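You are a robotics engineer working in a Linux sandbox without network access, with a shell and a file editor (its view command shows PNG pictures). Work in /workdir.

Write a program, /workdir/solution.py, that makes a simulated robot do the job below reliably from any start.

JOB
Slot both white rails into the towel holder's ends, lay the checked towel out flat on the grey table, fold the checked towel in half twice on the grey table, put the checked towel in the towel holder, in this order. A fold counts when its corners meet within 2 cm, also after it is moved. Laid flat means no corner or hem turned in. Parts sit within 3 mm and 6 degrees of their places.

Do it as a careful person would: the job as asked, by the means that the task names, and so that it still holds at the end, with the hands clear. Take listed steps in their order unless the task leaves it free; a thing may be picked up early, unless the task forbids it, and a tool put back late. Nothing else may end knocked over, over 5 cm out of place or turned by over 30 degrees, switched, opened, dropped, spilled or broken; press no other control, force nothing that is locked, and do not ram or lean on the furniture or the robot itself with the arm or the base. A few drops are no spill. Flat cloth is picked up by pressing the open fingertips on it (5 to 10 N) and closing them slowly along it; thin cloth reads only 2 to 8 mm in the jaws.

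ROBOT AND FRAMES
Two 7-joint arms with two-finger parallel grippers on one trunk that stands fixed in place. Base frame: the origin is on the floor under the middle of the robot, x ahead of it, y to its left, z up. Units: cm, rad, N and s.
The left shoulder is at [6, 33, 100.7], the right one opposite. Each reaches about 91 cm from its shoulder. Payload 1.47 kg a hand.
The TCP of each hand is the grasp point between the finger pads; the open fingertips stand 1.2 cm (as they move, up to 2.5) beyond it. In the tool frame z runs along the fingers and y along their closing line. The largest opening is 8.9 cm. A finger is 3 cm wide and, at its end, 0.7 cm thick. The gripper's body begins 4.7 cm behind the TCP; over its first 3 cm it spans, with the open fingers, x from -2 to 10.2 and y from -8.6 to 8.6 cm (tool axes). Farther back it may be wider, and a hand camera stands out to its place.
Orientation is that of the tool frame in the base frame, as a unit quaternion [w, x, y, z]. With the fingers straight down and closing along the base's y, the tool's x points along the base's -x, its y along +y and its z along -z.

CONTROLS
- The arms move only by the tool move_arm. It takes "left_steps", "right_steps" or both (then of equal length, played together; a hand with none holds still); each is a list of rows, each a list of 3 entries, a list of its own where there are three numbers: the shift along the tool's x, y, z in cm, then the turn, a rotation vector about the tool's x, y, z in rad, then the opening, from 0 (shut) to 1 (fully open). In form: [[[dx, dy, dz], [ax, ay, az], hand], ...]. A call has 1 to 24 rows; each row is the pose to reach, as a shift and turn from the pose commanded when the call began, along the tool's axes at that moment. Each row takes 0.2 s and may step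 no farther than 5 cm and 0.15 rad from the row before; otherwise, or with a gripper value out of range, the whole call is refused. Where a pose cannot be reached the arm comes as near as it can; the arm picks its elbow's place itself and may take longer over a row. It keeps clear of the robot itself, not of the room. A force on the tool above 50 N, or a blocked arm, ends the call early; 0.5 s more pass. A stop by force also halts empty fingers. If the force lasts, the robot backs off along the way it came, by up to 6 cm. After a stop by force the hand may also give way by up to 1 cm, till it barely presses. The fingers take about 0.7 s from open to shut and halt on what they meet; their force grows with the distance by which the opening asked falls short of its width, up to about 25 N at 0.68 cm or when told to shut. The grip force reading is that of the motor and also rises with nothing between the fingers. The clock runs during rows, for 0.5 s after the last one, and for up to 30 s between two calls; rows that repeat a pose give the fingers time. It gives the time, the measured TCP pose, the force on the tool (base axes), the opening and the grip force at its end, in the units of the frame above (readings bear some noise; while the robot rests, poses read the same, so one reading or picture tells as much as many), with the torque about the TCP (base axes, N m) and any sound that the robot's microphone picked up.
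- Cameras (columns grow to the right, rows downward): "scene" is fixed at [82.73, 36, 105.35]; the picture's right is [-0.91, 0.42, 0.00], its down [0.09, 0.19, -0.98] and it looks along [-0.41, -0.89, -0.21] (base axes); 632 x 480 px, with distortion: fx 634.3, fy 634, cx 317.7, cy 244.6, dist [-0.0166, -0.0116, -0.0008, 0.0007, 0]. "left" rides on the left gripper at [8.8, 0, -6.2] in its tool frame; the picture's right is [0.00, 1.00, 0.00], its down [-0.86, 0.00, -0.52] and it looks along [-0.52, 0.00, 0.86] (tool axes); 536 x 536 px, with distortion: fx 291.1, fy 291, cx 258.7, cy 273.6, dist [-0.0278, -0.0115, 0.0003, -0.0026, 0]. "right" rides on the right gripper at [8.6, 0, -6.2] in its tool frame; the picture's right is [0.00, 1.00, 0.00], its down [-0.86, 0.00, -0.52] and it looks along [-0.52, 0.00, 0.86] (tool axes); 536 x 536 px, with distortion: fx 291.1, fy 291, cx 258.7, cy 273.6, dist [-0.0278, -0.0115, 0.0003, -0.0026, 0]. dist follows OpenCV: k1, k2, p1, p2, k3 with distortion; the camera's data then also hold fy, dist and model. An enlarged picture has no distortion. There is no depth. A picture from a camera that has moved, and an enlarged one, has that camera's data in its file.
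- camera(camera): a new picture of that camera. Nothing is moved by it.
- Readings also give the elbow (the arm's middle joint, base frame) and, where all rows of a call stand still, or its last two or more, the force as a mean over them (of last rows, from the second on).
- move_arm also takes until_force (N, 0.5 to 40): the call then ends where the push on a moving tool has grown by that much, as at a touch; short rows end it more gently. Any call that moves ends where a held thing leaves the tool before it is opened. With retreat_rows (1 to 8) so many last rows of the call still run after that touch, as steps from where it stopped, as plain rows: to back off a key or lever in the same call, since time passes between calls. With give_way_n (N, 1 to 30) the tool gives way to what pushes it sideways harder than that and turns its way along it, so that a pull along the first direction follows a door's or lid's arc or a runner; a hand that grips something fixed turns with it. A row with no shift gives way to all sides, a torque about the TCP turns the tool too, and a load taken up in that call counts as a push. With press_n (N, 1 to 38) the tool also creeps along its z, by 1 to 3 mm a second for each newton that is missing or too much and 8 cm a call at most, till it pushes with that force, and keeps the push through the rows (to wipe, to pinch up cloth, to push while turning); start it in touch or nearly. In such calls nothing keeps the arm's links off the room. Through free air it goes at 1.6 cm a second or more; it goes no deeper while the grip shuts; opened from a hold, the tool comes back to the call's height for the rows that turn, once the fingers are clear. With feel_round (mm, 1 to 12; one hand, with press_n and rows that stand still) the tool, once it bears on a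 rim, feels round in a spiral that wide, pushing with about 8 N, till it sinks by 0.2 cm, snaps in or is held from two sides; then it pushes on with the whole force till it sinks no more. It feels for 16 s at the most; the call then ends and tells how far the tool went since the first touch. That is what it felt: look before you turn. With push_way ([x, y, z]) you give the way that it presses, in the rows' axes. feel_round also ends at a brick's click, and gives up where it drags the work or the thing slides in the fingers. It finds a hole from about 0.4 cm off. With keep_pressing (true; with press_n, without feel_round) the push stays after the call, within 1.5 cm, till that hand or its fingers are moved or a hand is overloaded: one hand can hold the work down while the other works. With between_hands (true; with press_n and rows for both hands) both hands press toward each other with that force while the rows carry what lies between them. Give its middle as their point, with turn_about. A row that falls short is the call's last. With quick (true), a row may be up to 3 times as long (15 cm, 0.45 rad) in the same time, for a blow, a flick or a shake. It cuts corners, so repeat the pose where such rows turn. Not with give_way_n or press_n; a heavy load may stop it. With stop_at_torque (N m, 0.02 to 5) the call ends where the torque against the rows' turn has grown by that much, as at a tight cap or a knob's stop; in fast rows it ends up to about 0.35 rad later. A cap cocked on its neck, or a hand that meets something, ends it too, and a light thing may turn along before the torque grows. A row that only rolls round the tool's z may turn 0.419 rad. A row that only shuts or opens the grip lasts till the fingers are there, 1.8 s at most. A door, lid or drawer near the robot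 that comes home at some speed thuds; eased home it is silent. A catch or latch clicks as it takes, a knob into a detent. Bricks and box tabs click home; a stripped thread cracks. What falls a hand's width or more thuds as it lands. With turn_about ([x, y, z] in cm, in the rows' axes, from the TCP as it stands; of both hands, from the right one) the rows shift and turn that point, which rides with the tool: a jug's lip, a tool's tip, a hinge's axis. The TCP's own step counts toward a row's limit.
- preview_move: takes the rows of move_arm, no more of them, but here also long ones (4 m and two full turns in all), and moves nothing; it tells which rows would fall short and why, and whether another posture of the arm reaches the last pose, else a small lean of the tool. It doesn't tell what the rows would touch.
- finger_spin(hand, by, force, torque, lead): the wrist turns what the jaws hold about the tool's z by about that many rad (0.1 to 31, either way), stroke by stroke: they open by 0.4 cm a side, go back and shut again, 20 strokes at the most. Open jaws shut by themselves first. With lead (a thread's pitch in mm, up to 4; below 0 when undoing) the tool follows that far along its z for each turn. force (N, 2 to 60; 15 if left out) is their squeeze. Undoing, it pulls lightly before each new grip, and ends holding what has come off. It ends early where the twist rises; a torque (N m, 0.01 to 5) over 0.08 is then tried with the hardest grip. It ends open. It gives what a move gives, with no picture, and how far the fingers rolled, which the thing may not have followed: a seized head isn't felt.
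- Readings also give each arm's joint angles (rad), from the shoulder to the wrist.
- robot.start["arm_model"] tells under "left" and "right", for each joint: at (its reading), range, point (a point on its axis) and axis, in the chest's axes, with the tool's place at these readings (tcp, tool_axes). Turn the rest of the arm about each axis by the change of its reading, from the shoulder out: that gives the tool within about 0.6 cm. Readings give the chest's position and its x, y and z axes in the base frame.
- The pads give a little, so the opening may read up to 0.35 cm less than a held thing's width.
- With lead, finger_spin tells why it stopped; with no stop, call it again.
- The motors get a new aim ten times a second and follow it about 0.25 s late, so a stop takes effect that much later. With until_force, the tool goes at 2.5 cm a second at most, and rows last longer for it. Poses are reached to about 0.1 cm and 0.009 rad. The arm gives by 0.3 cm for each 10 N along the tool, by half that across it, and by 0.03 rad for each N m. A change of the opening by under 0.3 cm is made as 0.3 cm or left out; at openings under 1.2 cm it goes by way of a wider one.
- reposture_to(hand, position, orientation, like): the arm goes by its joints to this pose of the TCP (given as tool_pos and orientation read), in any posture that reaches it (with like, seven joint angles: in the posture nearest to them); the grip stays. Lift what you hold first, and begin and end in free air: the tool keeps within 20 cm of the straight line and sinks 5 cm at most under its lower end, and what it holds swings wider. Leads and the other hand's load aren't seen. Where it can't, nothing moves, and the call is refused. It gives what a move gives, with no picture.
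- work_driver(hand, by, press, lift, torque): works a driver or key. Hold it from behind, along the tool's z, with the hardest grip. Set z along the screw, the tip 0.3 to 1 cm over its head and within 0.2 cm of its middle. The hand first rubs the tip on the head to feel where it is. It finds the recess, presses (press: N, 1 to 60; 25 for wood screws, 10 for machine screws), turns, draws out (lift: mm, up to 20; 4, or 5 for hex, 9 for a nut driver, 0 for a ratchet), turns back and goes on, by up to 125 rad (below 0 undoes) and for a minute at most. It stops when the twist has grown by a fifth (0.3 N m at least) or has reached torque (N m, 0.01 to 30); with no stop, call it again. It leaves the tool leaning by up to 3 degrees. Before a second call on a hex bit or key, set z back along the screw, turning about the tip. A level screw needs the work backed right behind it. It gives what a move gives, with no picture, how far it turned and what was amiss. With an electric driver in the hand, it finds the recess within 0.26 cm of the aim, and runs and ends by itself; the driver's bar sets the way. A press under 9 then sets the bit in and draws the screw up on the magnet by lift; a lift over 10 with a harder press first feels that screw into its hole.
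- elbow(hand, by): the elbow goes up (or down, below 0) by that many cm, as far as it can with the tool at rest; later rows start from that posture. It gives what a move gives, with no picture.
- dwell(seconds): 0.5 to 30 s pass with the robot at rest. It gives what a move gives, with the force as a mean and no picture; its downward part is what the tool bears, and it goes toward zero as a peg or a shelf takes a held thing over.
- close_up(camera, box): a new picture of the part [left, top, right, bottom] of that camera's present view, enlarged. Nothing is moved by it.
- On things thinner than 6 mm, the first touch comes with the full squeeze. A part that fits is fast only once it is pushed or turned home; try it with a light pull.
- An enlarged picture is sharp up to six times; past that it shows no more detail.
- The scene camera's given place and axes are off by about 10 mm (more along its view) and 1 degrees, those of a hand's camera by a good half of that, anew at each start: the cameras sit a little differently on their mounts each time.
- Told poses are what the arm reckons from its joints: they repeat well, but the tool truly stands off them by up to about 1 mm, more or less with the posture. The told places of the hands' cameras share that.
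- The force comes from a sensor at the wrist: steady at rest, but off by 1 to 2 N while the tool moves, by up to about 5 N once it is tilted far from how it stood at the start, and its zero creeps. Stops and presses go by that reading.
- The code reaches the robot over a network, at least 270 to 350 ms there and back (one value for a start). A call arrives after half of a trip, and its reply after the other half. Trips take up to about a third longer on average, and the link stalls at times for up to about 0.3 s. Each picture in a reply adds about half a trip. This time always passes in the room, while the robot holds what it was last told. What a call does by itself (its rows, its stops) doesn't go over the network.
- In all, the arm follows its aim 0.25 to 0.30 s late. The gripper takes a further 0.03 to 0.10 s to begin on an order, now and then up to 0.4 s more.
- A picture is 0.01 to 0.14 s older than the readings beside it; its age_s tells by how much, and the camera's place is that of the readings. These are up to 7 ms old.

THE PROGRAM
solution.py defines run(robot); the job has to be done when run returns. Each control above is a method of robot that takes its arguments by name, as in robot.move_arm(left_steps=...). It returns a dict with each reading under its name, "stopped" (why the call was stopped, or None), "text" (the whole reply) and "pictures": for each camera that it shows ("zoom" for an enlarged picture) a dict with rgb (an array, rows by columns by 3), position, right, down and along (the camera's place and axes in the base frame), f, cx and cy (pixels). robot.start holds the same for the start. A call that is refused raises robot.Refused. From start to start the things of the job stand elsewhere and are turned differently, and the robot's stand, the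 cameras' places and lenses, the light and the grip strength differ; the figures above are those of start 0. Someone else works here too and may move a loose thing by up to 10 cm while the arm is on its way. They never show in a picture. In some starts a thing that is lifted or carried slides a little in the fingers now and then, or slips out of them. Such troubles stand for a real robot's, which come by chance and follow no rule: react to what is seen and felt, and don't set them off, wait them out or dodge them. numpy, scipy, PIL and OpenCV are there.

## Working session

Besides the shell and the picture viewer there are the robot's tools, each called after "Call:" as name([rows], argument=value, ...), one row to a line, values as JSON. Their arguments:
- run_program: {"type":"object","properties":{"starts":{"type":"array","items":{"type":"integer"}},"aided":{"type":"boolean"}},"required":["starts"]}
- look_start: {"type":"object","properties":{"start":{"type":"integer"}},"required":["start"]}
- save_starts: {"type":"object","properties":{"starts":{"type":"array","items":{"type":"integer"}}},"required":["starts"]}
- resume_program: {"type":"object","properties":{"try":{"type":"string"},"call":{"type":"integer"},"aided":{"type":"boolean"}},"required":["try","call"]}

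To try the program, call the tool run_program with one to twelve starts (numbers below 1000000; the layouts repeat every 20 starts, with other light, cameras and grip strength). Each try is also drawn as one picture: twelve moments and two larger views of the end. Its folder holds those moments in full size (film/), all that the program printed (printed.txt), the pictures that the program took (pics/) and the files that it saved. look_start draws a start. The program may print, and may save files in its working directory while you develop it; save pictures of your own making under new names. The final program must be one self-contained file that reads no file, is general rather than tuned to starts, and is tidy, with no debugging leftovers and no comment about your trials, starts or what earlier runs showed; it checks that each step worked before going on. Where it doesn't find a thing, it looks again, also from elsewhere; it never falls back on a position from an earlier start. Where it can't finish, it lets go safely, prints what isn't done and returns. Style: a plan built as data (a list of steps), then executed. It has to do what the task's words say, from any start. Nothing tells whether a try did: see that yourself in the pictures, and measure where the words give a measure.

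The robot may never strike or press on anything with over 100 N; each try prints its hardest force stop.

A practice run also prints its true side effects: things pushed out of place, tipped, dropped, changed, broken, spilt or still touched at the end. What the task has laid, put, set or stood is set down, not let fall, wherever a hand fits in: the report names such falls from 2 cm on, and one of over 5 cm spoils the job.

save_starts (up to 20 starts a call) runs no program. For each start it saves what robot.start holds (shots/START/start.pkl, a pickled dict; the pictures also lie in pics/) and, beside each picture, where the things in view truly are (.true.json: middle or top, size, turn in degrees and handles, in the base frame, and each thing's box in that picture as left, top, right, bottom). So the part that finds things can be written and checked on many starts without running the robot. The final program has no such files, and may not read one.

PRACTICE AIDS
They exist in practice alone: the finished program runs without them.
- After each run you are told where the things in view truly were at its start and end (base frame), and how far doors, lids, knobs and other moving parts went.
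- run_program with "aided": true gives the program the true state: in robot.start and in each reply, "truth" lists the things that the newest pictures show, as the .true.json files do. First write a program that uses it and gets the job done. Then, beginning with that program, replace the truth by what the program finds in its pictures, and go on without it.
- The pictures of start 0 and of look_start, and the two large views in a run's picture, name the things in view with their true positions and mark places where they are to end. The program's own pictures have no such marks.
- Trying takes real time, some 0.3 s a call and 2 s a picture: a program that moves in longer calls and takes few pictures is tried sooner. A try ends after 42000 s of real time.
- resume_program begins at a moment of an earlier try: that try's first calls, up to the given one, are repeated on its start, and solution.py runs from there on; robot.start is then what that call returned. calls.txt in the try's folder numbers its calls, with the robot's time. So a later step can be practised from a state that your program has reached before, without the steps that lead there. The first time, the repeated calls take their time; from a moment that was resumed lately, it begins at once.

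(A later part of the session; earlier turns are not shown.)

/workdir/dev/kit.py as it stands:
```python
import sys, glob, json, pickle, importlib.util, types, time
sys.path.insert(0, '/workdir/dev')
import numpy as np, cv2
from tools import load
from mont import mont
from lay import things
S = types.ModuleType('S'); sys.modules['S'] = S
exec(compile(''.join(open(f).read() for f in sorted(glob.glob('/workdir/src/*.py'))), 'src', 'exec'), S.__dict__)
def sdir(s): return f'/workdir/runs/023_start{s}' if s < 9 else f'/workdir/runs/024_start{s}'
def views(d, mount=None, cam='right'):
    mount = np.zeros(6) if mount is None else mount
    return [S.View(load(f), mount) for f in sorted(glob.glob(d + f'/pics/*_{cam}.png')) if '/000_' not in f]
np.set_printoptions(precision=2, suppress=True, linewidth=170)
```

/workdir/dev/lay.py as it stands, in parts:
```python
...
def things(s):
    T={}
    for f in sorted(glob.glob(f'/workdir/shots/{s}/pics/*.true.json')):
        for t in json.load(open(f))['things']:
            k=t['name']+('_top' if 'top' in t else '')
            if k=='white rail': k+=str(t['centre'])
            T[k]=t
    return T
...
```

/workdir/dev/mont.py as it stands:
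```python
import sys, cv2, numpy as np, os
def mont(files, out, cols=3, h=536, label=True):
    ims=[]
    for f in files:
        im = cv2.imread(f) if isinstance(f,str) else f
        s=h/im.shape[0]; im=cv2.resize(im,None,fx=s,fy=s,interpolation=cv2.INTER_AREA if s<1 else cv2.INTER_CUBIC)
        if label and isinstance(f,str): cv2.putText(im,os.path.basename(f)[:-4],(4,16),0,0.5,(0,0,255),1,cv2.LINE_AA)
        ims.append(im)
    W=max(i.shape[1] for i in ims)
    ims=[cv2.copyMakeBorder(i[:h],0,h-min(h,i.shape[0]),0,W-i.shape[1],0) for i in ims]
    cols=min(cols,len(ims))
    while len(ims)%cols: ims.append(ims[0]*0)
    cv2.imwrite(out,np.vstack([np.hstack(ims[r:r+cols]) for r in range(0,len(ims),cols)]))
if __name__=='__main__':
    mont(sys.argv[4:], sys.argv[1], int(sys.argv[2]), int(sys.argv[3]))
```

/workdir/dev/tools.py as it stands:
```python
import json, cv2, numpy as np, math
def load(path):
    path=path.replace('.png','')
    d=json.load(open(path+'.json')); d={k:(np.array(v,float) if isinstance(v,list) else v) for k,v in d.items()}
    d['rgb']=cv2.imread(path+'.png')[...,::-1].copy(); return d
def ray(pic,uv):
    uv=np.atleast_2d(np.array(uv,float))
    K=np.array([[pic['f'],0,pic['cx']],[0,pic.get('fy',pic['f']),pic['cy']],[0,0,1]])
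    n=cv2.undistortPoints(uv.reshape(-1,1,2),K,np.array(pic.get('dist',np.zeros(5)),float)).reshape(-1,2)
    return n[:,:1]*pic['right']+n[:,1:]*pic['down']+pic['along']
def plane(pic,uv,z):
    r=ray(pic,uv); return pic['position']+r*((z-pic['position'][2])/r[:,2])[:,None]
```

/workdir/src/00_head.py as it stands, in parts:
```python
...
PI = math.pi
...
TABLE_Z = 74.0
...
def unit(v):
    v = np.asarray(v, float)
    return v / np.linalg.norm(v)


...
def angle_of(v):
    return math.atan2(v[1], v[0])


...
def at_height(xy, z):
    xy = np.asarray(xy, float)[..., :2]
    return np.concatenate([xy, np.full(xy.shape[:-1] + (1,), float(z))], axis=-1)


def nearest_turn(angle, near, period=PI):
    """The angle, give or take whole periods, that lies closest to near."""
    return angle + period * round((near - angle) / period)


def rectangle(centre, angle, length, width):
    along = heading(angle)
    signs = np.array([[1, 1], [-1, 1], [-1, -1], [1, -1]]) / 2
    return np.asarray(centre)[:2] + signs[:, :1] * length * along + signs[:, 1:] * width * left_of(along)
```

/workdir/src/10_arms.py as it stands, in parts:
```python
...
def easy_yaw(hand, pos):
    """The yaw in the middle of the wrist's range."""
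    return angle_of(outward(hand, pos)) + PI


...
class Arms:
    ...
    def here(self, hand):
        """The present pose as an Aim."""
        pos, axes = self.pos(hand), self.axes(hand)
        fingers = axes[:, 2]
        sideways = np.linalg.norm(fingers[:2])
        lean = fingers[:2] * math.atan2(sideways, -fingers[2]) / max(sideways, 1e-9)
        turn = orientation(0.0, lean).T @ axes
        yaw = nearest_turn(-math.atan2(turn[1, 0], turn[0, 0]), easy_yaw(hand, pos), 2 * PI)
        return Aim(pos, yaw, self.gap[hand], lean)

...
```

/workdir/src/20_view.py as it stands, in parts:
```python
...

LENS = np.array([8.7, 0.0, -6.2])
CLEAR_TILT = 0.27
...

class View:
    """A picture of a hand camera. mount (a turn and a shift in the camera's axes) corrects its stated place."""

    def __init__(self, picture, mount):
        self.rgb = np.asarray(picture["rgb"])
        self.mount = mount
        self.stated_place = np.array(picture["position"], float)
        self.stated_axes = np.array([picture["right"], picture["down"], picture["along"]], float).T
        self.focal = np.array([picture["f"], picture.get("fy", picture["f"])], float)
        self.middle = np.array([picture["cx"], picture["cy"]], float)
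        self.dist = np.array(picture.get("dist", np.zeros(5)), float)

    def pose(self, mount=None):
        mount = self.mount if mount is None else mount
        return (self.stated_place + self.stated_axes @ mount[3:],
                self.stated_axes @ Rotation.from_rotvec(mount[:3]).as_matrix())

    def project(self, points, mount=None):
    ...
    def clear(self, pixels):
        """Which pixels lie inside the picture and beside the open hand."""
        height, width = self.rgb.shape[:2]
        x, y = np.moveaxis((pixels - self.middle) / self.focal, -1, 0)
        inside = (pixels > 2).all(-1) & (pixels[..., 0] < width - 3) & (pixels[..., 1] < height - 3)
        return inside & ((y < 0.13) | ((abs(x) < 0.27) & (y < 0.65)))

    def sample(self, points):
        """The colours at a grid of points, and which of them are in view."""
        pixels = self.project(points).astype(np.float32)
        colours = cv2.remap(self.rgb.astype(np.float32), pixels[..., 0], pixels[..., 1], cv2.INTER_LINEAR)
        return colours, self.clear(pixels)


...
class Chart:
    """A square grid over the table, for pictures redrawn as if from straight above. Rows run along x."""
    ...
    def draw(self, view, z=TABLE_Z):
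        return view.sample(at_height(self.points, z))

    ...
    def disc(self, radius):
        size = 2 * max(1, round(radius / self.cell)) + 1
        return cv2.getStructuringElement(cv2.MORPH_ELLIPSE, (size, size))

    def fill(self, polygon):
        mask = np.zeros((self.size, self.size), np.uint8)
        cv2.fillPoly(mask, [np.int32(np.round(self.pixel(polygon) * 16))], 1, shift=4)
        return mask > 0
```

```bash
cd /workdir && python3 - <<'E'
import re
p='src/10_arms.py'; s=open(p).read()
s=s.replace('''        yaw = nearest_turn(-math.atan2(turn[1, 0], turn[0, 0]), easy_yaw(hand, pos), 2 * PI)
''','''        roll = self.readings[hand + "_joint angles"][6] * (1 if hand == "left" else -1)
        yaw = nearest_turn(-math.atan2(turn[1, 0], turn[0, 0]), easy_yaw(hand, pos) + roll, 2 * PI)
''')
open(p,'w').write(s)
p='src/20_view.py'; s=open(p).read()
s=s.replace("LENS = np.array([8.7, 0.0, -6.2])","LENS = np.array([8.6, 0.0, -6.4])")
s=s.replace('''    def sample(self, points):
        """The colours at a grid of points, and which of them are in view."""
        pixels = self.project(points).astype(np.float32)
        colours = cv2.remap(self.rgb.astype(np.float32), pixels[..., 0], pixels[..., 1], cv2.INTER_LINEAR)
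        return colours, self.clear(pixels)
''','''    def tones(self, points):
        """Redness, yellowness and lightness against the table at a grid of points, and which are in view."""
        pixels = self.project(points).astype(np.float32)
        colours = cv2.remap(self.rgb.astype(np.float32), pixels[..., 0], pixels[..., 1], cv2.INTER_LINEAR)
        return tone(colours) - self.table_tone, self.clear(pixels)
''')
s=s.replace('''        self.dist = np.array(picture.get("dist", np.zeros(5)), float)
''','''        self.dist = np.array(picture.get("dist", np.zeros(5)), float)
        tones = tone(self.rgb[:int(self.middle[1]):4, ::4].astype(np.float32)).reshape(-1, 3)
        pale = tones[(tones[:, 0] < 0.13) & (abs(tones[:, 1] - 0.1) < 0.17) & (tones[:, 2] > 4.4)]
        self.table_tone = np.median(pale if len(pale) else tones, axis=0)
''')
s=s.replace('''class View:''','''def tone(colours):
    red, green, blue = np.moveaxis(np.log(colours + 4.0), -1, 0)
    return np.stack([red - green, green - blue, green], axis=-1)


class View:''')
s=s.replace("return view.sample(at_height(self.points, z))","return view.tones(at_height(self.points, z))")
s=s.replace('''    def fill(self, polygon):''','''    def tidy(self, mask, close, clean):
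        """The mask with gaps up to one radius closed and specks up to the other removed."""
        mask = cv2.morphologyEx(mask.astype(np.uint8), cv2.MORPH_CLOSE, self.disc(close))
        return cv2.morphologyEx(mask, cv2.MORPH_OPEN, self.disc(clean)) > 0

    def grown(self, mask, radius):
        return cv2.dilate(mask.astype(np.uint8), self.disc(radius)) > 0

    def patches(self, mask, least_area):
        """The connected parts of a mask, largest first."""
        labels, count = ndimage.label(mask)
        areas = np.bincount(labels.ravel(), minlength=count + 1)[1:] * self.cell**2
        return [labels == k + 1 for k in np.argsort(-areas) if areas[k] >= least_area]

    def box_round(self, mask):
        """Centre, direction of the long side, length and width of the least rectangle round a mask."""
        corners = cv2.boxPoints(cv2.minAreaRect(self.points[mask].astype(np.float32))).astype(float)
        short, long = sorted([corners[1] - corners[0], corners[2] - corners[1]], key=np.linalg.norm)
        return corners.mean(0), angle_of(long), np.linalg.norm(long), np.linalg.norm(short)

    def fill(self, polygon):''')
open(p,'w').write(s)
E
cat > src/30_holder.py <<'E'
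# ---------------------------------------------------------------- seeing the holder and the rails

HOLDER_SIZE = np.array([34.0, 23.0, 5.0])
WALL, FLOOR = 0.7, 0.8
FLOOR_Z = TABLE_Z + FLOOR
SLOT_OFFSET = 15.62
RAIL_SIZE = np.array([21.2, 1.4, 4.2])
BOX_EDGES = [(a, a | bit) for a in range(8) for bit in (1, 2, 4) if not a & bit]
BOX_CORNERS = np.array([[(k >> axis & 1) - 0.5 for axis in range(3)] for k in range(8)])


@dataclass
class Body:
    """A rigid thing made of boxes, each a middle and a size in the thing's own axes."""
    boxes: list
    white: bool
    centre: np.ndarray
    axes: np.ndarray

    @property
    def angle(self):
        return angle_of(self.axes[:, 0])

    def moved(self, x, y, turn):
        return replace(self, centre=self.centre + [x, y, 0.0],
                       axes=Rotation.from_euler("z", turn).as_matrix() @ self.axes)

    def to_world(self, local):
        return self.centre + np.asarray(local) @ self.axes.T

    def to_local(self, points):
        return (np.asarray(points) - self.centre) @ self.axes

    def depth(self, origin, rays):
        """How far along each ray the thing is met, or infinity."""
        start, rays = self.to_local(origin), rays @ self.axes + 1e-12
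        nearest = np.full(len(rays), np.inf)
        for middle, size in self.boxes:
            one, other = (middle - size / 2 - start) / rays, (middle + size / 2 - start) / rays
            enter, leave = np.minimum(one, other).max(1), np.maximum(one, other).min(1)
            nearest = np.where((enter < leave) & (enter > 0), np.minimum(nearest, enter), nearest)
        return nearest

    def edge_points(self, spacing):
        """Points along the edges and the edges' directions there, in the thing's own axes."""
        points, ways = [], []
        for middle, size in self.boxes:
            corners = middle + BOX_CORNERS * size
            for a, b in BOX_EDGES:
                span = corners[b] - corners[a]
                count = max(3, int(np.linalg.norm(span) / spacing))
                points.append(corners[a] + span * np.linspace(0, 1, count + 2)[1:-1, None])
                ways.append(np.tile(unit(span), (count, 1)))
        return np.concatenate(points), np.concatenate(ways)


def holder_at(centre, angle):
    length, width, height = HOLDER_SIZE
    boxes = [(np.array([0, 0, FLOOR / 2]), np.array([length, width, FLOOR]))]
    for side in (1, -1):
        boxes.append((np.array([0, side * (width - WALL) / 2, height / 2]), np.array([length, WALL, height])))
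    return Body(boxes, False, at_height(centre, TABLE_Z), np.eye(3)).moved(0, 0, angle)


def rail_at(centre, angle, ground=FLOOR_Z):
    return Body([(np.zeros(3), RAIL_SIZE)], True, at_height(centre, ground + RAIL_SIZE[2] / 2),
                np.eye(3)).moved(0, 0, angle)


def is_wood(tones):
    red, yellow = tones[..., 0], tones[..., 1]
    return (red > 0.12) & (yellow > 0.05) & (yellow < 1.6 * red)


def spot_holder(view, near):
    """A rough holder, or None, and whether all of it is in the picture."""
    chart = Chart(near, 50, 0.4)
    tones, seen = chart.draw(view, TABLE_Z + 2.5)
    patches = chart.patches(chart.tidy(chart.tidy(is_wood(tones) & seen, 0.4, 0.8), 2.0, 3.0), 150)
    if not patches:
        return None, False
    centre, angle, length, width = chart.box_round(patches[0])
    whole = abs(length - HOLDER_SIZE[0]) < 4 and abs(width - HOLDER_SIZE[1]) < 5
    return holder_at(centre, angle), whole and seen[chart.grown(patches[0], 0.8)].all()


def spot_rails(view, holder):
    """Rough poses of the rails that stand in the holder: bright bars, sought in every direction."""
    chart = Chart(holder.centre, 24, 0.2)
    tones, seen = chart.draw(view, FLOOR_Z + RAIL_SIZE[2] - 0.5)
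    blue = tones[..., 2] - tones[..., 1]
    wood = is_wood(tones) & seen
    if not wood.any():
        return []
    blue = np.where(seen, np.clip((blue - np.median(blue[wood])) / 0.6, 0, 1), 0.5).astype(np.float32)
    inside = chart.fill(rectangle(holder.centre, holder.angle, HOLDER_SIZE[0], HOLDER_SIZE[1] - 2))
    stencil = Chart((0, 0), 13, chart.cell)
    angles = holder.angle + np.radians(np.arange(0, 180, 3))
    scores = []
    for angle in angles:
        bar = stencil.fill(rectangle((0, 0), angle, RAIL_SIZE[0], RAIL_SIZE[1]))
        rim = stencil.fill(rectangle((0, 0), angle, RAIL_SIZE[0] + 2, 5.6))
        rim &= ~stencil.fill(rectangle((0, 0), angle, RAIL_SIZE[0], 2.6))
        scores.append(cv2.filter2D(blue, -1, (bar / bar.sum() - rim / rim.sum()).astype(np.float32)) * inside)
    scores, rails = np.array(scores), []
    while len(rails) < 2 and scores.max() > 0.3:
        k, row, column = np.unravel_index(scores.argmax(), scores.shape)
        rails.append(rail_at(chart.points[row, column], angles[k]))
        scores[:, chart.fill(rectangle(rails[-1].centre, angles[k], 2 * RAIL_SIZE[0], 4.0))] = 0
    return rails


def match_edges(view, mount, bodies, reach):
    """Finds, within reach pixels of where the bodies' outlines should be, where they are in the picture.

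    Gives for each body its outline points (own axes), the pixels found, the outline's normals there,
    and the number of points that were sought.
    """
    place, _ = view.pose(mount)
    blue = view.rgb[..., 2].astype(np.float32)
    offsets = np.arange(-reach - 1, reach + 1.01, 0.25)
    matches = []
    for body in bodies:
        local, ways = body.edge_points(0.6)
        points, ways = body.to_world(local), ways @ body.axes.T
        rays = points - place
        aside = np.cross(rays, ways)
        aside *= (np.linalg.norm(rays, axis=1) / view.focal[0] / (np.linalg.norm(aside, axis=1) + 1e-9))[:, None]

        def pale_at(shift):
            depths = np.array([other.depth(place, rays + shift * aside) for other in bodies])
            whites = np.array([other.white for other in bodies])[depths.argmin(0)]
            return np.where(np.isinf(depths.min(0)), 1.0, whites)

        rise = pale_at(0.05) - pale_at(-0.05)
        hidden = np.min([other.depth(place, rays) for other in bodies], axis=0) < 0.999
        pixels = view.project(points, mount)
        usable = (rise != 0) & (rise == pale_at(2.5) - pale_at(-2.5)) & ~hidden & view.clear(pixels)
        if not usable.any():
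            matches.append((local[:0], pixels[:0], pixels[:0], 0))
            continue
        tangents = view.project(points + 0.1 * ways, mount) - pixels
        normals = tangents[:, ::-1] * [-1, 1] / (np.linalg.norm(tangents, axis=1, keepdims=True) + 1e-9)
        normals *= np.sign(np.sum(normals * (view.project(points + aside, mount) - pixels), 1) * rise)[:, None]
        local, pixels, normals = local[usable], pixels[usable], normals[usable]
        lines = pixels[:, None] + offsets[:, None] * normals[:, None]
        profiles = ndimage.map_coordinates(blue, [lines[..., 1], lines[..., 0]], order=1, mode="nearest")
        slopes = ndimage.gaussian_filter1d(profiles, 3.0, order=1)
        peaks = slopes[:, 4:-4].argmax(1) + 4
        before, top, after = (slopes[np.arange(len(peaks)), peaks + k] for k in (-1, 0, 1))
        shifts = offsets[peaks] + 0.125 * (before - after) / np.minimum(before - 2 * top + after, -1e-6)
        good = (top > 1.0) & (top >= before) & (top >= after)
        matches.append((local[good], (pixels + shifts[:, None] * normals)[good], normals[good], len(local)))
    return matches


def fit_bodies(views, bodies, mount, calibrate=False, reaches=(8, 4, 2, 2)):
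    """Shifts and turns the bodies on the table till their outlines fit the pictures.

    With calibrate, the camera's mount is fitted too. Gives the bodies, the mount, and for each body the
    share of its outline that was found in its place.
    """
    for reach in reaches:
        matches = [match_edges(view, mount, bodies, reach) for view in views]

        def unpack(values):
            return ([body.moved(*values[3 * k:3 * k + 3]) for k, body in enumerate(bodies)],
                    mount + values[3 * len(bodies):] if calibrate else mount)

        def misses(values):
            moved, trial = unpack(values)
            return [np.concatenate([np.sum((view.project(body.to_world(found[k][0]), trial) - found[k][1]) *
                                           found[k][2], 1) for view, found in zip(views, matches)])
                    for k, body in enumerate(moved)]

        scale = np.array([1, 1, 0.1] * len(bodies) + [0.02, 0.02, 0.02, 1, 1, 1] * calibrate)
        values = optimize.least_squares(lambda v: np.concatenate(misses(v) + [0.3 * v / scale]),
                                        np.zeros(len(scale)), x_scale=scale, loss="soft_l1",
                                        f_scale=reach / 8, max_nfev=20).x
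        shares = [np.sum(abs(miss) < 1.0) / max(20, sum(found[k][3] for found in matches))
                  for k, miss in enumerate(misses(values))]
        bodies, mount = unpack(values)
    return bodies, mount, shares


E
cat > dev/t2.py <<'E'
from kit import *
ims=[]
for s in (map(int, sys.argv[1:]) if sys.argv[1:] else range(20)):
    if s == 12: continue
    t0=time.process_time()
    V = views(sdir(s)); T = things(s); H = T['towel holder']
    h, whole = S.spot_holder(V[0], [48, -45])
    h2, whole2 = S.spot_holder(V[2], h.centre)
    rails = S.spot_rails(V[2], h2)
    B, m, sh = S.fit_bodies(V[1:4], [h2] + rails, np.zeros(6), True, (20, 12, 6, 3, 2, 2))
    err = lambda b, t, o=0: np.append(b.centre[:2] - t['centre'][:2], (np.degrees(b.angle) - t['yaw'] + o + 90) % 180 - 90)
    R = [t for k, t in T.items() if 'rail' in k]
    print(s, whole, whole2, err(h2, H, 90), '->', err(B[0], H, 90), [B[0].to_local(b.centre)[:2] for b in B[1:]], np.degrees(m[:3]), m[3:], np.array(sh), round(time.process_time()-t0,1))
    if sys.argv[1:]:
      for v in V[1:4]:
        im = cv2.resize(v.rgb[..., ::-1], None, fx=2, fy=2, interpolation=cv2.INTER_CUBIC)
        for b, (loc, px, n, c) in zip(B, S.match_edges(v, m, B, 2)):
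            for p, q, nn in zip(v.project(b.to_world(loc), m), px, n):
                cv2.line(im, tuple(np.int32(p * 2 + .5)), tuple(np.int32((p + 10 * (q - p)) * 2 + .5)), (0, 0, 255))
        ims.append(im[:760])
if ims: mont(ims, '/workdir/tmp/m.png', 3, 480)
E
cd dev && python3 t2.py
```

```text
0 True True [-1.04 -0.1   0.06] -> [-0.33 -0.85 -2.93] [array([ 0.06, -2.84]), array([0.06, 4.39])] [ 0.66 -0.9   2.64] [ 0.1   0.1  -1.53] [0.68 0.9  0.74] 2.8
1 False True [0.51 0.45 0.37] -> [ -0.22   0.22 -27.09] [array([ 0.09, -3.57]), array([0.1 , 3.62])] [-0.65 -7.17 26.62] [-0.04  0.32 -0.25] [0.8  0.99 0.91] 2.2
2 True False [-0.76  0.47 -0.29] -> [-0.78 -0.08 15.46] [array([ 0.01, -4.39]), array([0.03, 2.83])] [ -0.1    3.39 -14.99] [-0.38 -0.26 -0.16] [0.65 0.98 0.99] 1.7
3 True False [-0.34 -0.12 -0.69] -> [-0.47  0.15 -5.41] [array([-0.05,  3.93]), array([ 0.11, -3.3 ])] [ 0.71 -1.8   3.22] [0.41 0.58 0.69] [0.35 0.97 1.  ] 1.8
4 True True [-0.42 -0.23  1.07] -> [-0.19 -0.64  6.03] [array([ 0.07, -2.82]), array([0.06, 4.39])] [ 0.36  0.87 -5.19] [-0.03  0.29 -0.82] [0.67 0.88 0.78] 1.9
5 True False [-0.5  -0.36 -0.13] -> [-0.38 -0.85 -6.79] [array([ 0.04, -2.86]), array([0.04, 4.35])] [ 0.04 -1.71  6.36] [-0.18 -0.44  0.11] [0.66 0.95 0.9 ] 1.8
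6 True False [-0.12 -0.02 -0.18] -> [ 0.46  0.06 15.12] [array([ 0.13, -3.29]), array([-0.05,  3.95])] [ -0.03   4.98 -15.95] [-0.2  -0.44  0.44] [0.27 0.98 0.98] 1.9
7 True False [-0.58  0.29  0.3 ] -> [ 0.7  -0.32 -8.28] [array([-0.24,  3.29]), array([-0.21, -4.17])] [ 0.75 -2.66  7.87] [ 0.04 -0.17 -0.21] [0.55 0.81 0.8 ] 2.3
8 False True [ 0.22 -0.19 -0.16] -> [0.02 0.06 2.78] [array([ 0.03, -3.57]), array([0.02, 3.64])] [-0.27  0.9  -2.6 ] [-0.16  0.11 -0.13] [0.81 0.95 0.82] 2.0
9 True True [-0.54  0.18  0.04] -> [ -0.5   -0.83 -10.69] [array([0.48, 3.82]), array([ 1.92, -3.89])] [ 0.35 -2.36 10.44] [-0.48  0.28 -2.6 ] [0.44 0.78 0.7 ] 2.0
10 True True [-0.66  0.62 -0.53] -> [-0.15  0.23 37.03] [array([-0.1 , -3.87]), array([0.08, 3.36])] [  0.57   9.41 -34.94] [ 0.27 -0.52 -0.08] [0.31 0.94 0.9 ] 2.0
11 False True [ 0.26 -0.13  0.36] -> [-0.23  0.   37.25] [array([-0.09, -3.85]), array([0.1 , 3.63])] [ -1.62   9.84 -33.51] [-0.18 -0.32 -0.54] [0.31 0.69 0.73] 1.9
13 False True [ 0.13  0.07 -0.09] -> [ -0.31  -0.35 -16.21] [array([ 0.24, -3.68]), array([-0.  ,  3.68])] [-0.3  -3.72 13.66] [ 0.12  0.05 -0.4 ] [0.26 0.94 0.93] 2.1
14 True True [-0.39 -0.46 -0.54] -> [-0.02 -1.04 28.18] [array([ 1.92, -3.88]), array([1.66, 3.82])] [ -0.03   7.73 -27.55] [-0.46  0.65 -1.69] [0.53 0.77 0.71] 2.4
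15 True True [-0.32  0.71 -0.05] -> [-0.38 -0.03  6.18] [array([-0.18, -3.77]), array([0.11, 3.61])] [-1.27  1.56 -3.76] [ 0.19 -1.02 -1.08] [0.3  0.79 0.83] 1.8
16 True False [ 0.45 -1.29 -0.23] -> [-0.   -0.1   6.06] [array([-0.31, -3.64]), array([0.27, 3.68])] [-0.67  0.83 -3.98] [-0.4   0.4   0.71] [0.29 0.96 0.81] 1.6
17 True True [0.2 0.5 0. ] -> [  0.44  -0.29 -41.29] [array([-0.92, -3.62]), array([-0.01,  3.93])] [  0.49 -10.78  41.77] [-0.58  0.28 -0.5 ] [0.24 0.65 0.59] 2.1
18 True True [ 0.34 -0.17  0.37] -> [-0.09  0.04  0.03] [array([-0.1, -3.8]), array([0.19, 3.48])] [-0.06 -0.53  1.99] [ 0.05  0.42 -0.3 ] [0.32 0.89 0.97] 1.6
19 True False [0.48 0.49 0.33] -> [ 0.3   0.24 37.15] [array([-0.12, -4.13]), array([-0.11,  3.35])] [ -0.15  10.68 -35.28] [ 0.51  0.1  -0.27] [0.61 0.83 0.73] 2.1
```

```bash
cd /workdir; ls src dev runs | head -120; wc -l src/*.py
```

```text
dev:
base.py
build.sh
e1.py
e10.py
e11.py
e12.py
e2.py
e3.py
e4.py
e5.py
e6.py
e7.py
e8.py
e9.py
kit.py
last.sh
lay.py
mont.py
s1.py
t1.py
t2.py
tools.py

runs:
002_start1
003_start0
004_start0
005_start4
006_start4
007_start4
008_start4
009_start4
010_start4
011_start4
012_start4
013_start4
014_start4
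015_start4
016_start4
017_start4
018_start4
019_start4
020_start4
021_start4
022_start4
023_start0
023_start1
023_start2
023_start3
023_start4
023_start5
023_start6
023_start7
023_start8
023_start9
024_start10
024_start11
024_start12
024_start13
024_start14
024_start15
024_start16
024_start17
024_start18
024_start19
024_start9

src:
00_head.py
10_arms.py
20_view.py
30_holder.py
   58 src/00_head.py
  188 src/10_arms.py
  132 src/20_view.py
  185 src/30_holder.py
  563 total
```

```bash
cd /workdir; cat src/00_head.py src/10_arms.py src/20_view.py
```

```text
"""Slot two rails into a towel holder, spread a towel, fold it twice and lay it in the holder.

Lengths are in cm, angles in rad, forces in N; places are in the robot's base frame.
"""
import math
from dataclasses import dataclass, replace

import cv2
import numpy as np
from scipy import ndimage, optimize
from scipy.spatial.transform import Rotation

PI = math.pi
HANDS = ("left", "right")
TABLE_Z = 74.0


class Trouble(Exception):
    """A step did not go as planned."""


class Slipped(Trouble):
    """A hand has lost what it held."""


def unit(v):
    v = np.asarray(v, float)
    return v / np.linalg.norm(v)


def heading(angle):
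    return np.array([math.cos(angle), math.sin(angle)])


def angle_of(v):
    return math.atan2(v[1], v[0])


def left_of(v):
    return np.array([-v[1], v[0]])


def at_height(xy, z):
    xy = np.asarray(xy, float)[..., :2]
    return np.concatenate([xy, np.full(xy.shape[:-1] + (1,), float(z))], axis=-1)


def nearest_turn(angle, near, period=PI):
    """The angle, give or take whole periods, that lies closest to near."""
    return angle + period * round((near - angle) / period)


def rectangle(centre, angle, length, width):
    along = heading(angle)
    signs = np.array([[1, 1], [-1, 1], [-1, -1], [1, -1]]) / 2
    return np.asarray(centre)[:2] + signs[:, :1] * length * along + signs[:, 1:] * width * left_of(along)


# ---------------------------------------------------------------- arms

SHOULDER = {"left": np.array([6.0, 33.0, 100.7]), "right": np.array([6.0, -33.0, 100.7])}
WRIST_BACK, WRIST_ASIDE, WRIST_RANGE = 24.68, 7.6, 62.5
FULL_GAP = 8.89
ROWS_PER_CALL = 24
ROW_TURN = 0.135


def orientation(yaw, lean=(0.0, 0.0)):
    """Tool axes with the fingers down, turned by yaw and then leant toward the given (x, y).

    At yaw 0 the jaws close along y and the camera is on the robot's side.
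    """
    tip = Rotation.from_rotvec([lean[1], -lean[0], 0.0])
    return (tip * Rotation.from_euler("z", yaw)).as_matrix() @ np.diag([-1.0, 1.0, -1.0])


def outward(hand, pos):
    return unit(np.asarray(pos)[:2] - SHOULDER[hand][:2])


def easy_yaw(hand, pos):
    """The yaw in the middle of the wrist's range."""
    return angle_of(outward(hand, pos)) + PI


def closing_yaw(hand, pos, line):
    """The easier of the two yaws that close the jaws along this line."""
    return nearest_turn(angle_of(line) - PI / 2, easy_yaw(hand, pos))


def stretch(hand, pos, axes):
    """How far the wrist is from the shoulder in this pose."""
    span = np.asarray(pos) - WRIST_BACK * axes[:, 2] - SHOULDER[hand]
    along = span @ axes[:, 2]
    return math.hypot(along, math.sqrt(max(span @ span - along**2, 0.0)) - WRIST_ASIDE)


def lean_to_reach(hand, pos, lean=(0.0, 0.0), way=None, limit=WRIST_RANGE):
    """The given lean, with as little added along way (default: outward) as brings pos into reach."""
    out = outward(hand, pos)
    way = out if way is None else unit(way) * math.copysign(1.0, np.dot(way, out))
    lean = np.asarray(lean, float)
    amounts = np.arange(0.0, 1.8, 0.01)
    spans = []
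    for amount in amounts:
        spans.append(stretch(hand, pos, orientation(0.0, lean + amount * way)))
        if spans[-1] <= limit:
            break
    return lean + amounts[int(np.argmin(spans))] * way


def tip_length(gap):
    """How far the fingertips stand beyond the TCP at this opening."""
    return 2.5 - 0.0155 * gap**2


@dataclass
class Aim:
    """Where a hand is to go. A yaw or gap of None stays as it is."""
    pos: np.ndarray
    yaw: float = None
    gap: float = None
    lean: tuple = (0.0, 0.0)


class Arms:
    """Moves the hands along straight legs and keeps their latest readings."""

    def __init__(self, robot):
        self.robot = robot
        self.readings = dict(robot.start)
        self.gap = {hand: self.width(hand) for hand in HANDS}
        self.holding = set()

    def call(self, control, **arguments):
        try:
            reply = getattr(self.robot, control)(**arguments)
        except self.robot.Refused as refusal:
            raise Trouble(f"{control} was refused: {refusal}") from refusal
        if control != "preview_move":
            self.readings.update(reply)
        return reply

    def pos(self, hand):
        return np.array(self.readings[hand + "_tool_pos"], float)

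    def axes(self, hand):
        w, x, y, z = self.readings[hand + "_orientation"]
        return Rotation.from_quat([x, y, z, w]).as_matrix()

    def width(self, hand):
        return self.readings[hand + "_gripper_width"]

    def force(self, hand):
        return np.array(self.readings[hand + "_wrist_force"], float)

    def here(self, hand):
        """The present pose as an Aim."""
        pos, axes = self.pos(hand), self.axes(hand)
        fingers = axes[:, 2]
        sideways = np.linalg.norm(fingers[:2])
        lean = fingers[:2] * math.atan2(sideways, -fingers[2]) / max(sideways, 1e-9)
        turn = orientation(0.0, lean).T @ axes
        roll = self.readings[hand + "_joint angles"][6] * (1 if hand == "left" else -1)
        yaw = nearest_turn(-math.atan2(turn[1, 0], turn[0, 0]), easy_yaw(hand, pos) + roll, 2 * PI)
        return Aim(pos, yaw, self.gap[hand], lean)

    def _frames(self, legs, step):
        """Poses, one for each row, that lead through the legs; a leg maps hands to Aims."""
        last = {hand: self.here(hand) for leg in legs for hand in leg}
        frames = []
        for leg in legs:
            goal = dict(last)
            for hand, aim in leg.items():
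                pos = np.asarray(aim.pos, float)
                yaw = last[hand].yaw if aim.yaw is None else aim.yaw
                goal[hand] = Aim(pos, nearest_turn(yaw, easy_yaw(hand, pos), 2 * PI),
                                 last[hand].gap if aim.gap is None else aim.gap, lean_to_reach(hand, pos, aim.lean))
            count = max(max(np.linalg.norm(goal[hand].pos - last[hand].pos) / step,
                            math.hypot(goal[hand].yaw - last[hand].yaw,
                                       np.linalg.norm(goal[hand].lean - last[hand].lean)) / ROW_TURN, 1)
                        for hand in goal)
            while True:
                part = [{hand: self._between(hand, last[hand], goal[hand], share) for hand in goal}
                        for share in np.linspace(0, 1, math.ceil(count) + 1)]
                turns = [Rotation.from_matrix(a[hand][1].T @ b[hand][1]).magnitude()
                         for a, b in zip(part, part[1:]) for hand in goal]
                if max(turns) <= ROW_TURN or count > 150:
                    break
                count *= 1.15
            frames += part[1:]
            last = goal
        return frames

    @staticmethod
    def _between(hand, start, end, share):
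        pos = start.pos + share * (end.pos - start.pos)
        lean = lean_to_reach(hand, pos, start.lean + share * (end.lean - start.lean), limit=WRIST_RANGE + 1.5)
        return pos, orientation(start.yaw + share * (end.yaw - start.yaw), lean), end.gap

    def _rows(self, frames):
        rows = {}
        for hand in frames[0]:
            pos, axes = self.pos(hand), self.axes(hand)
            rows[hand + "_steps"] = [
                [(axes.T @ (p - pos)).tolist(), Rotation.from_matrix(axes.T @ r).as_rotvec().tolist(),
                 float(np.clip(gap / FULL_GAP, 0, 1))] for p, r, gap in (frame[hand] for frame in frames)]
        return rows

    def play(self, frames, **options):
        """Runs the frames. True if they all ran, False if a touch that was asked for ended them."""
        while frames:
            part, frames = frames[:ROWS_PER_CALL], frames[ROWS_PER_CALL:]
            reply = self.call("move_arm", **self._rows(part), **options)
            self.gap.update({hand: frame[2] for hand, frame in part[-1].items()})
            stopped = reply["stopped"]
            if stopped and "left the tool" in stopped:
                if any(f"{hand} hand" in stopped for hand in self.holding):
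                    raise Slipped(stopped)
                away = [sum(np.linalg.norm(f[hand][0] - self.pos(hand)) +
                            10 * np.linalg.norm(f[hand][1] - self.axes(hand)) for hand in f) for f in part]
                frames = part[int(np.argmin(away)):] + frames
            elif stopped and "until_force" in options and "limit" not in stopped:
                return False
            elif stopped:
                raise Trouble(stopped)
            elif "out of reach" in reply["text"]:
                if any(np.linalg.norm(f[0] - self.pos(hand)) > 1.0 for hand, f in part[-1].items()):
                    raise Trouble(next(line for line in reply["text"].splitlines() if "out of reach" in line))
        return True

    def go(self, *legs, step=4.5, rest=0, **options):
        """Moves through the legs, at most step a row, then rests for so many rows."""
        frames = self._frames(legs, step)
        return self.play(frames + frames[-1:] * rest, **options)

    def can_go(self, *legs):
        frames = self._frames(legs, 4.5)
        keep = np.unique(np.linspace(0, len(frames) - 1, ROWS_PER_CALL).round().astype(int))
        return "every row is in reach" in self.call("preview_move", **self._rows([frames[i] for i in keep]))

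    def shifted(self, hand, shift, gap=None):
        here = self.here(hand)
        return replace(here, pos=here.pos + shift, gap=gap)


# ---------------------------------------------------------------- pictures

LENS = np.array([8.6, 0.0, -6.4])
CLEAR_TILT = 0.27
CLEAR_WAY = np.array([-math.sin(CLEAR_TILT), 0.0, math.cos(CLEAR_TILT)])


def tone(colours):
    red, green, blue = np.moveaxis(np.log(colours + 4.0), -1, 0)
    return np.stack([red - green, green - blue, green], axis=-1)


class View:
    """A picture of a hand camera. mount (a turn and a shift in the camera's axes) corrects its stated place."""

    def __init__(self, picture, mount):
        self.rgb = np.asarray(picture["rgb"])
        self.mount = mount
        self.stated_place = np.array(picture["position"], float)
        self.stated_axes = np.array([picture["right"], picture["down"], picture["along"]], float).T
        self.focal = np.array([picture["f"], picture.get("fy", picture["f"])], float)
        self.middle = np.array([picture["cx"], picture["cy"]], float)
        self.dist = np.array(picture.get("dist", np.zeros(5)), float)
        tones = tone(self.rgb[:int(self.middle[1]):4, ::4].astype(np.float32)).reshape(-1, 3)
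        pale = tones[(tones[:, 0] < 0.13) & (abs(tones[:, 1] - 0.1) < 0.17) & (tones[:, 2] > 4.4)]
        self.table_tone = np.median(pale if len(pale) else tones, axis=0)

    def pose(self, mount=None):
        mount = self.mount if mount is None else mount
        return (self.stated_place + self.stated_axes @ mount[3:],
                self.stated_axes @ Rotation.from_rotvec(mount[:3]).as_matrix())

    def project(self, points, mount=None):
        place, axes = self.pose(mount)
        local = (points - place) @ axes
        x, y = np.moveaxis(np.clip(local[..., :2] / np.maximum(local[..., 2:], 1e-3), -1.3, 1.3), -1, 0)
        k1, k2, p1, p2, k3 = self.dist
        r2 = x * x + y * y
        scale = 1 + r2 * (k1 + r2 * (k2 + r2 * k3))
        bent = np.stack([x * scale + 2 * p1 * x * y + p2 * (r2 + 2 * x * x),
                         y * scale + p1 * (r2 + 2 * y * y) + 2 * p2 * x * y], axis=-1)
        return bent * self.focal + self.middle

    def clear(self, pixels):
        """Which pixels lie inside the picture and beside the open hand."""
        height, width = self.rgb.shape[:2]
        x, y = np.moveaxis((pixels - self.middle) / self.focal, -1, 0)
        inside = (pixels > 2).all(-1) & (pixels[..., 0] < width - 3) & (pixels[..., 1] < height - 3)
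        return inside & ((y < 0.13) | ((abs(x) < 0.27) & (y < 0.65)))

    def tones(self, points):
        """Redness, yellowness and lightness against the table at a grid of points, and which are in view."""
        pixels = self.project(points).astype(np.float32)
        colours = cv2.remap(self.rgb.astype(np.float32), pixels[..., 0], pixels[..., 1], cv2.INTER_LINEAR)
        return tone(colours) - self.table_tone, self.clear(pixels)


class Eye:
    """The right hand's camera."""

    def __init__(self, arms):
        self.arms = arms
        self.mount = np.zeros(6)

    def snap(self):
        return View(self.arms.call("camera", camera="right")["pictures"]["right"], self.mount)

    @staticmethod
    def aim_at(target, distance, yaw):
        """A pose that has the target amid the clear part of the picture, as steeply as the arm can."""
        for slant in np.arange(0.0, 1.0, 0.05):
            lean = -CLEAR_TILT * heading(yaw) + slant * outward("right", target)
            axes = orientation(yaw, lean)
            pos = np.asarray(target) - axes @ (distance * CLEAR_WAY + LENS)
            if stretch("right", pos, axes) <= WRIST_RANGE:
                break
        return Aim(pos, yaw, FULL_GAP, lean)

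    def look(self, target, distance, yaw=PI / 2):
        self.arms.go({"right": self.aim_at(at_height(target, TABLE_Z), distance, yaw)}, rest=1)
        return self.snap()


class Chart:
    """A square grid over the table, for pictures redrawn as if from straight above. Rows run along x."""

    def __init__(self, centre, half, cell):
        self.cell = cell
        self.origin = np.asarray(centre, float)[:2] - half
        self.size = int(2 * half / cell) + 1
        self.points = self.origin + cell * np.moveaxis(np.indices((self.size, self.size)), 0, -1)

    def draw(self, view, z=TABLE_Z):
        return view.tones(at_height(self.points, z))

    def place(self, pixels):
        """Table coordinates of OpenCV points."""
        return self.origin + self.cell * np.asarray(pixels, float)[..., ::-1]

    def pixel(self, points):
        return ((np.asarray(points, float)[..., :2] - self.origin) / self.cell)[..., ::-1]

    def disc(self, radius):
        size = 2 * max(1, round(radius / self.cell)) + 1
        return cv2.getStructuringElement(cv2.MORPH_ELLIPSE, (size, size))

    def tidy(self, mask, close, clean):
        """The mask with gaps up to one radius closed and specks up to the other removed."""
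        mask = cv2.morphologyEx(mask.astype(np.uint8), cv2.MORPH_CLOSE, self.disc(close))
        return cv2.morphologyEx(mask, cv2.MORPH_OPEN, self.disc(clean)) > 0

    def grown(self, mask, radius):
        return cv2.dilate(mask.astype(np.uint8), self.disc(radius)) > 0

    def patches(self, mask, least_area):
        """The connected parts of a mask, largest first."""
        labels, count = ndimage.label(mask)
        areas = np.bincount(labels.ravel(), minlength=count + 1)[1:] * self.cell**2
        return [labels == k + 1 for k in np.argsort(-areas) if areas[k] >= least_area]

    def box_round(self, mask):
        """Centre, direction of the long side, length and width of the least rectangle round a mask."""
        corners = cv2.boxPoints(cv2.minAreaRect(self.points[mask].astype(np.float32))).astype(float)
        short, long = sorted([corners[1] - corners[0], corners[2] - corners[1]], key=np.linalg.norm)
        return corners.mean(0), angle_of(long), np.linalg.norm(long), np.linalg.norm(short)

    def fill(self, polygon):
        mask = np.zeros((self.size, self.size), np.uint8)
        cv2.fillPoly(mask, [np.int32(np.round(self.pixel(polygon) * 16))], 1, shift=4)
        return mask > 0
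```

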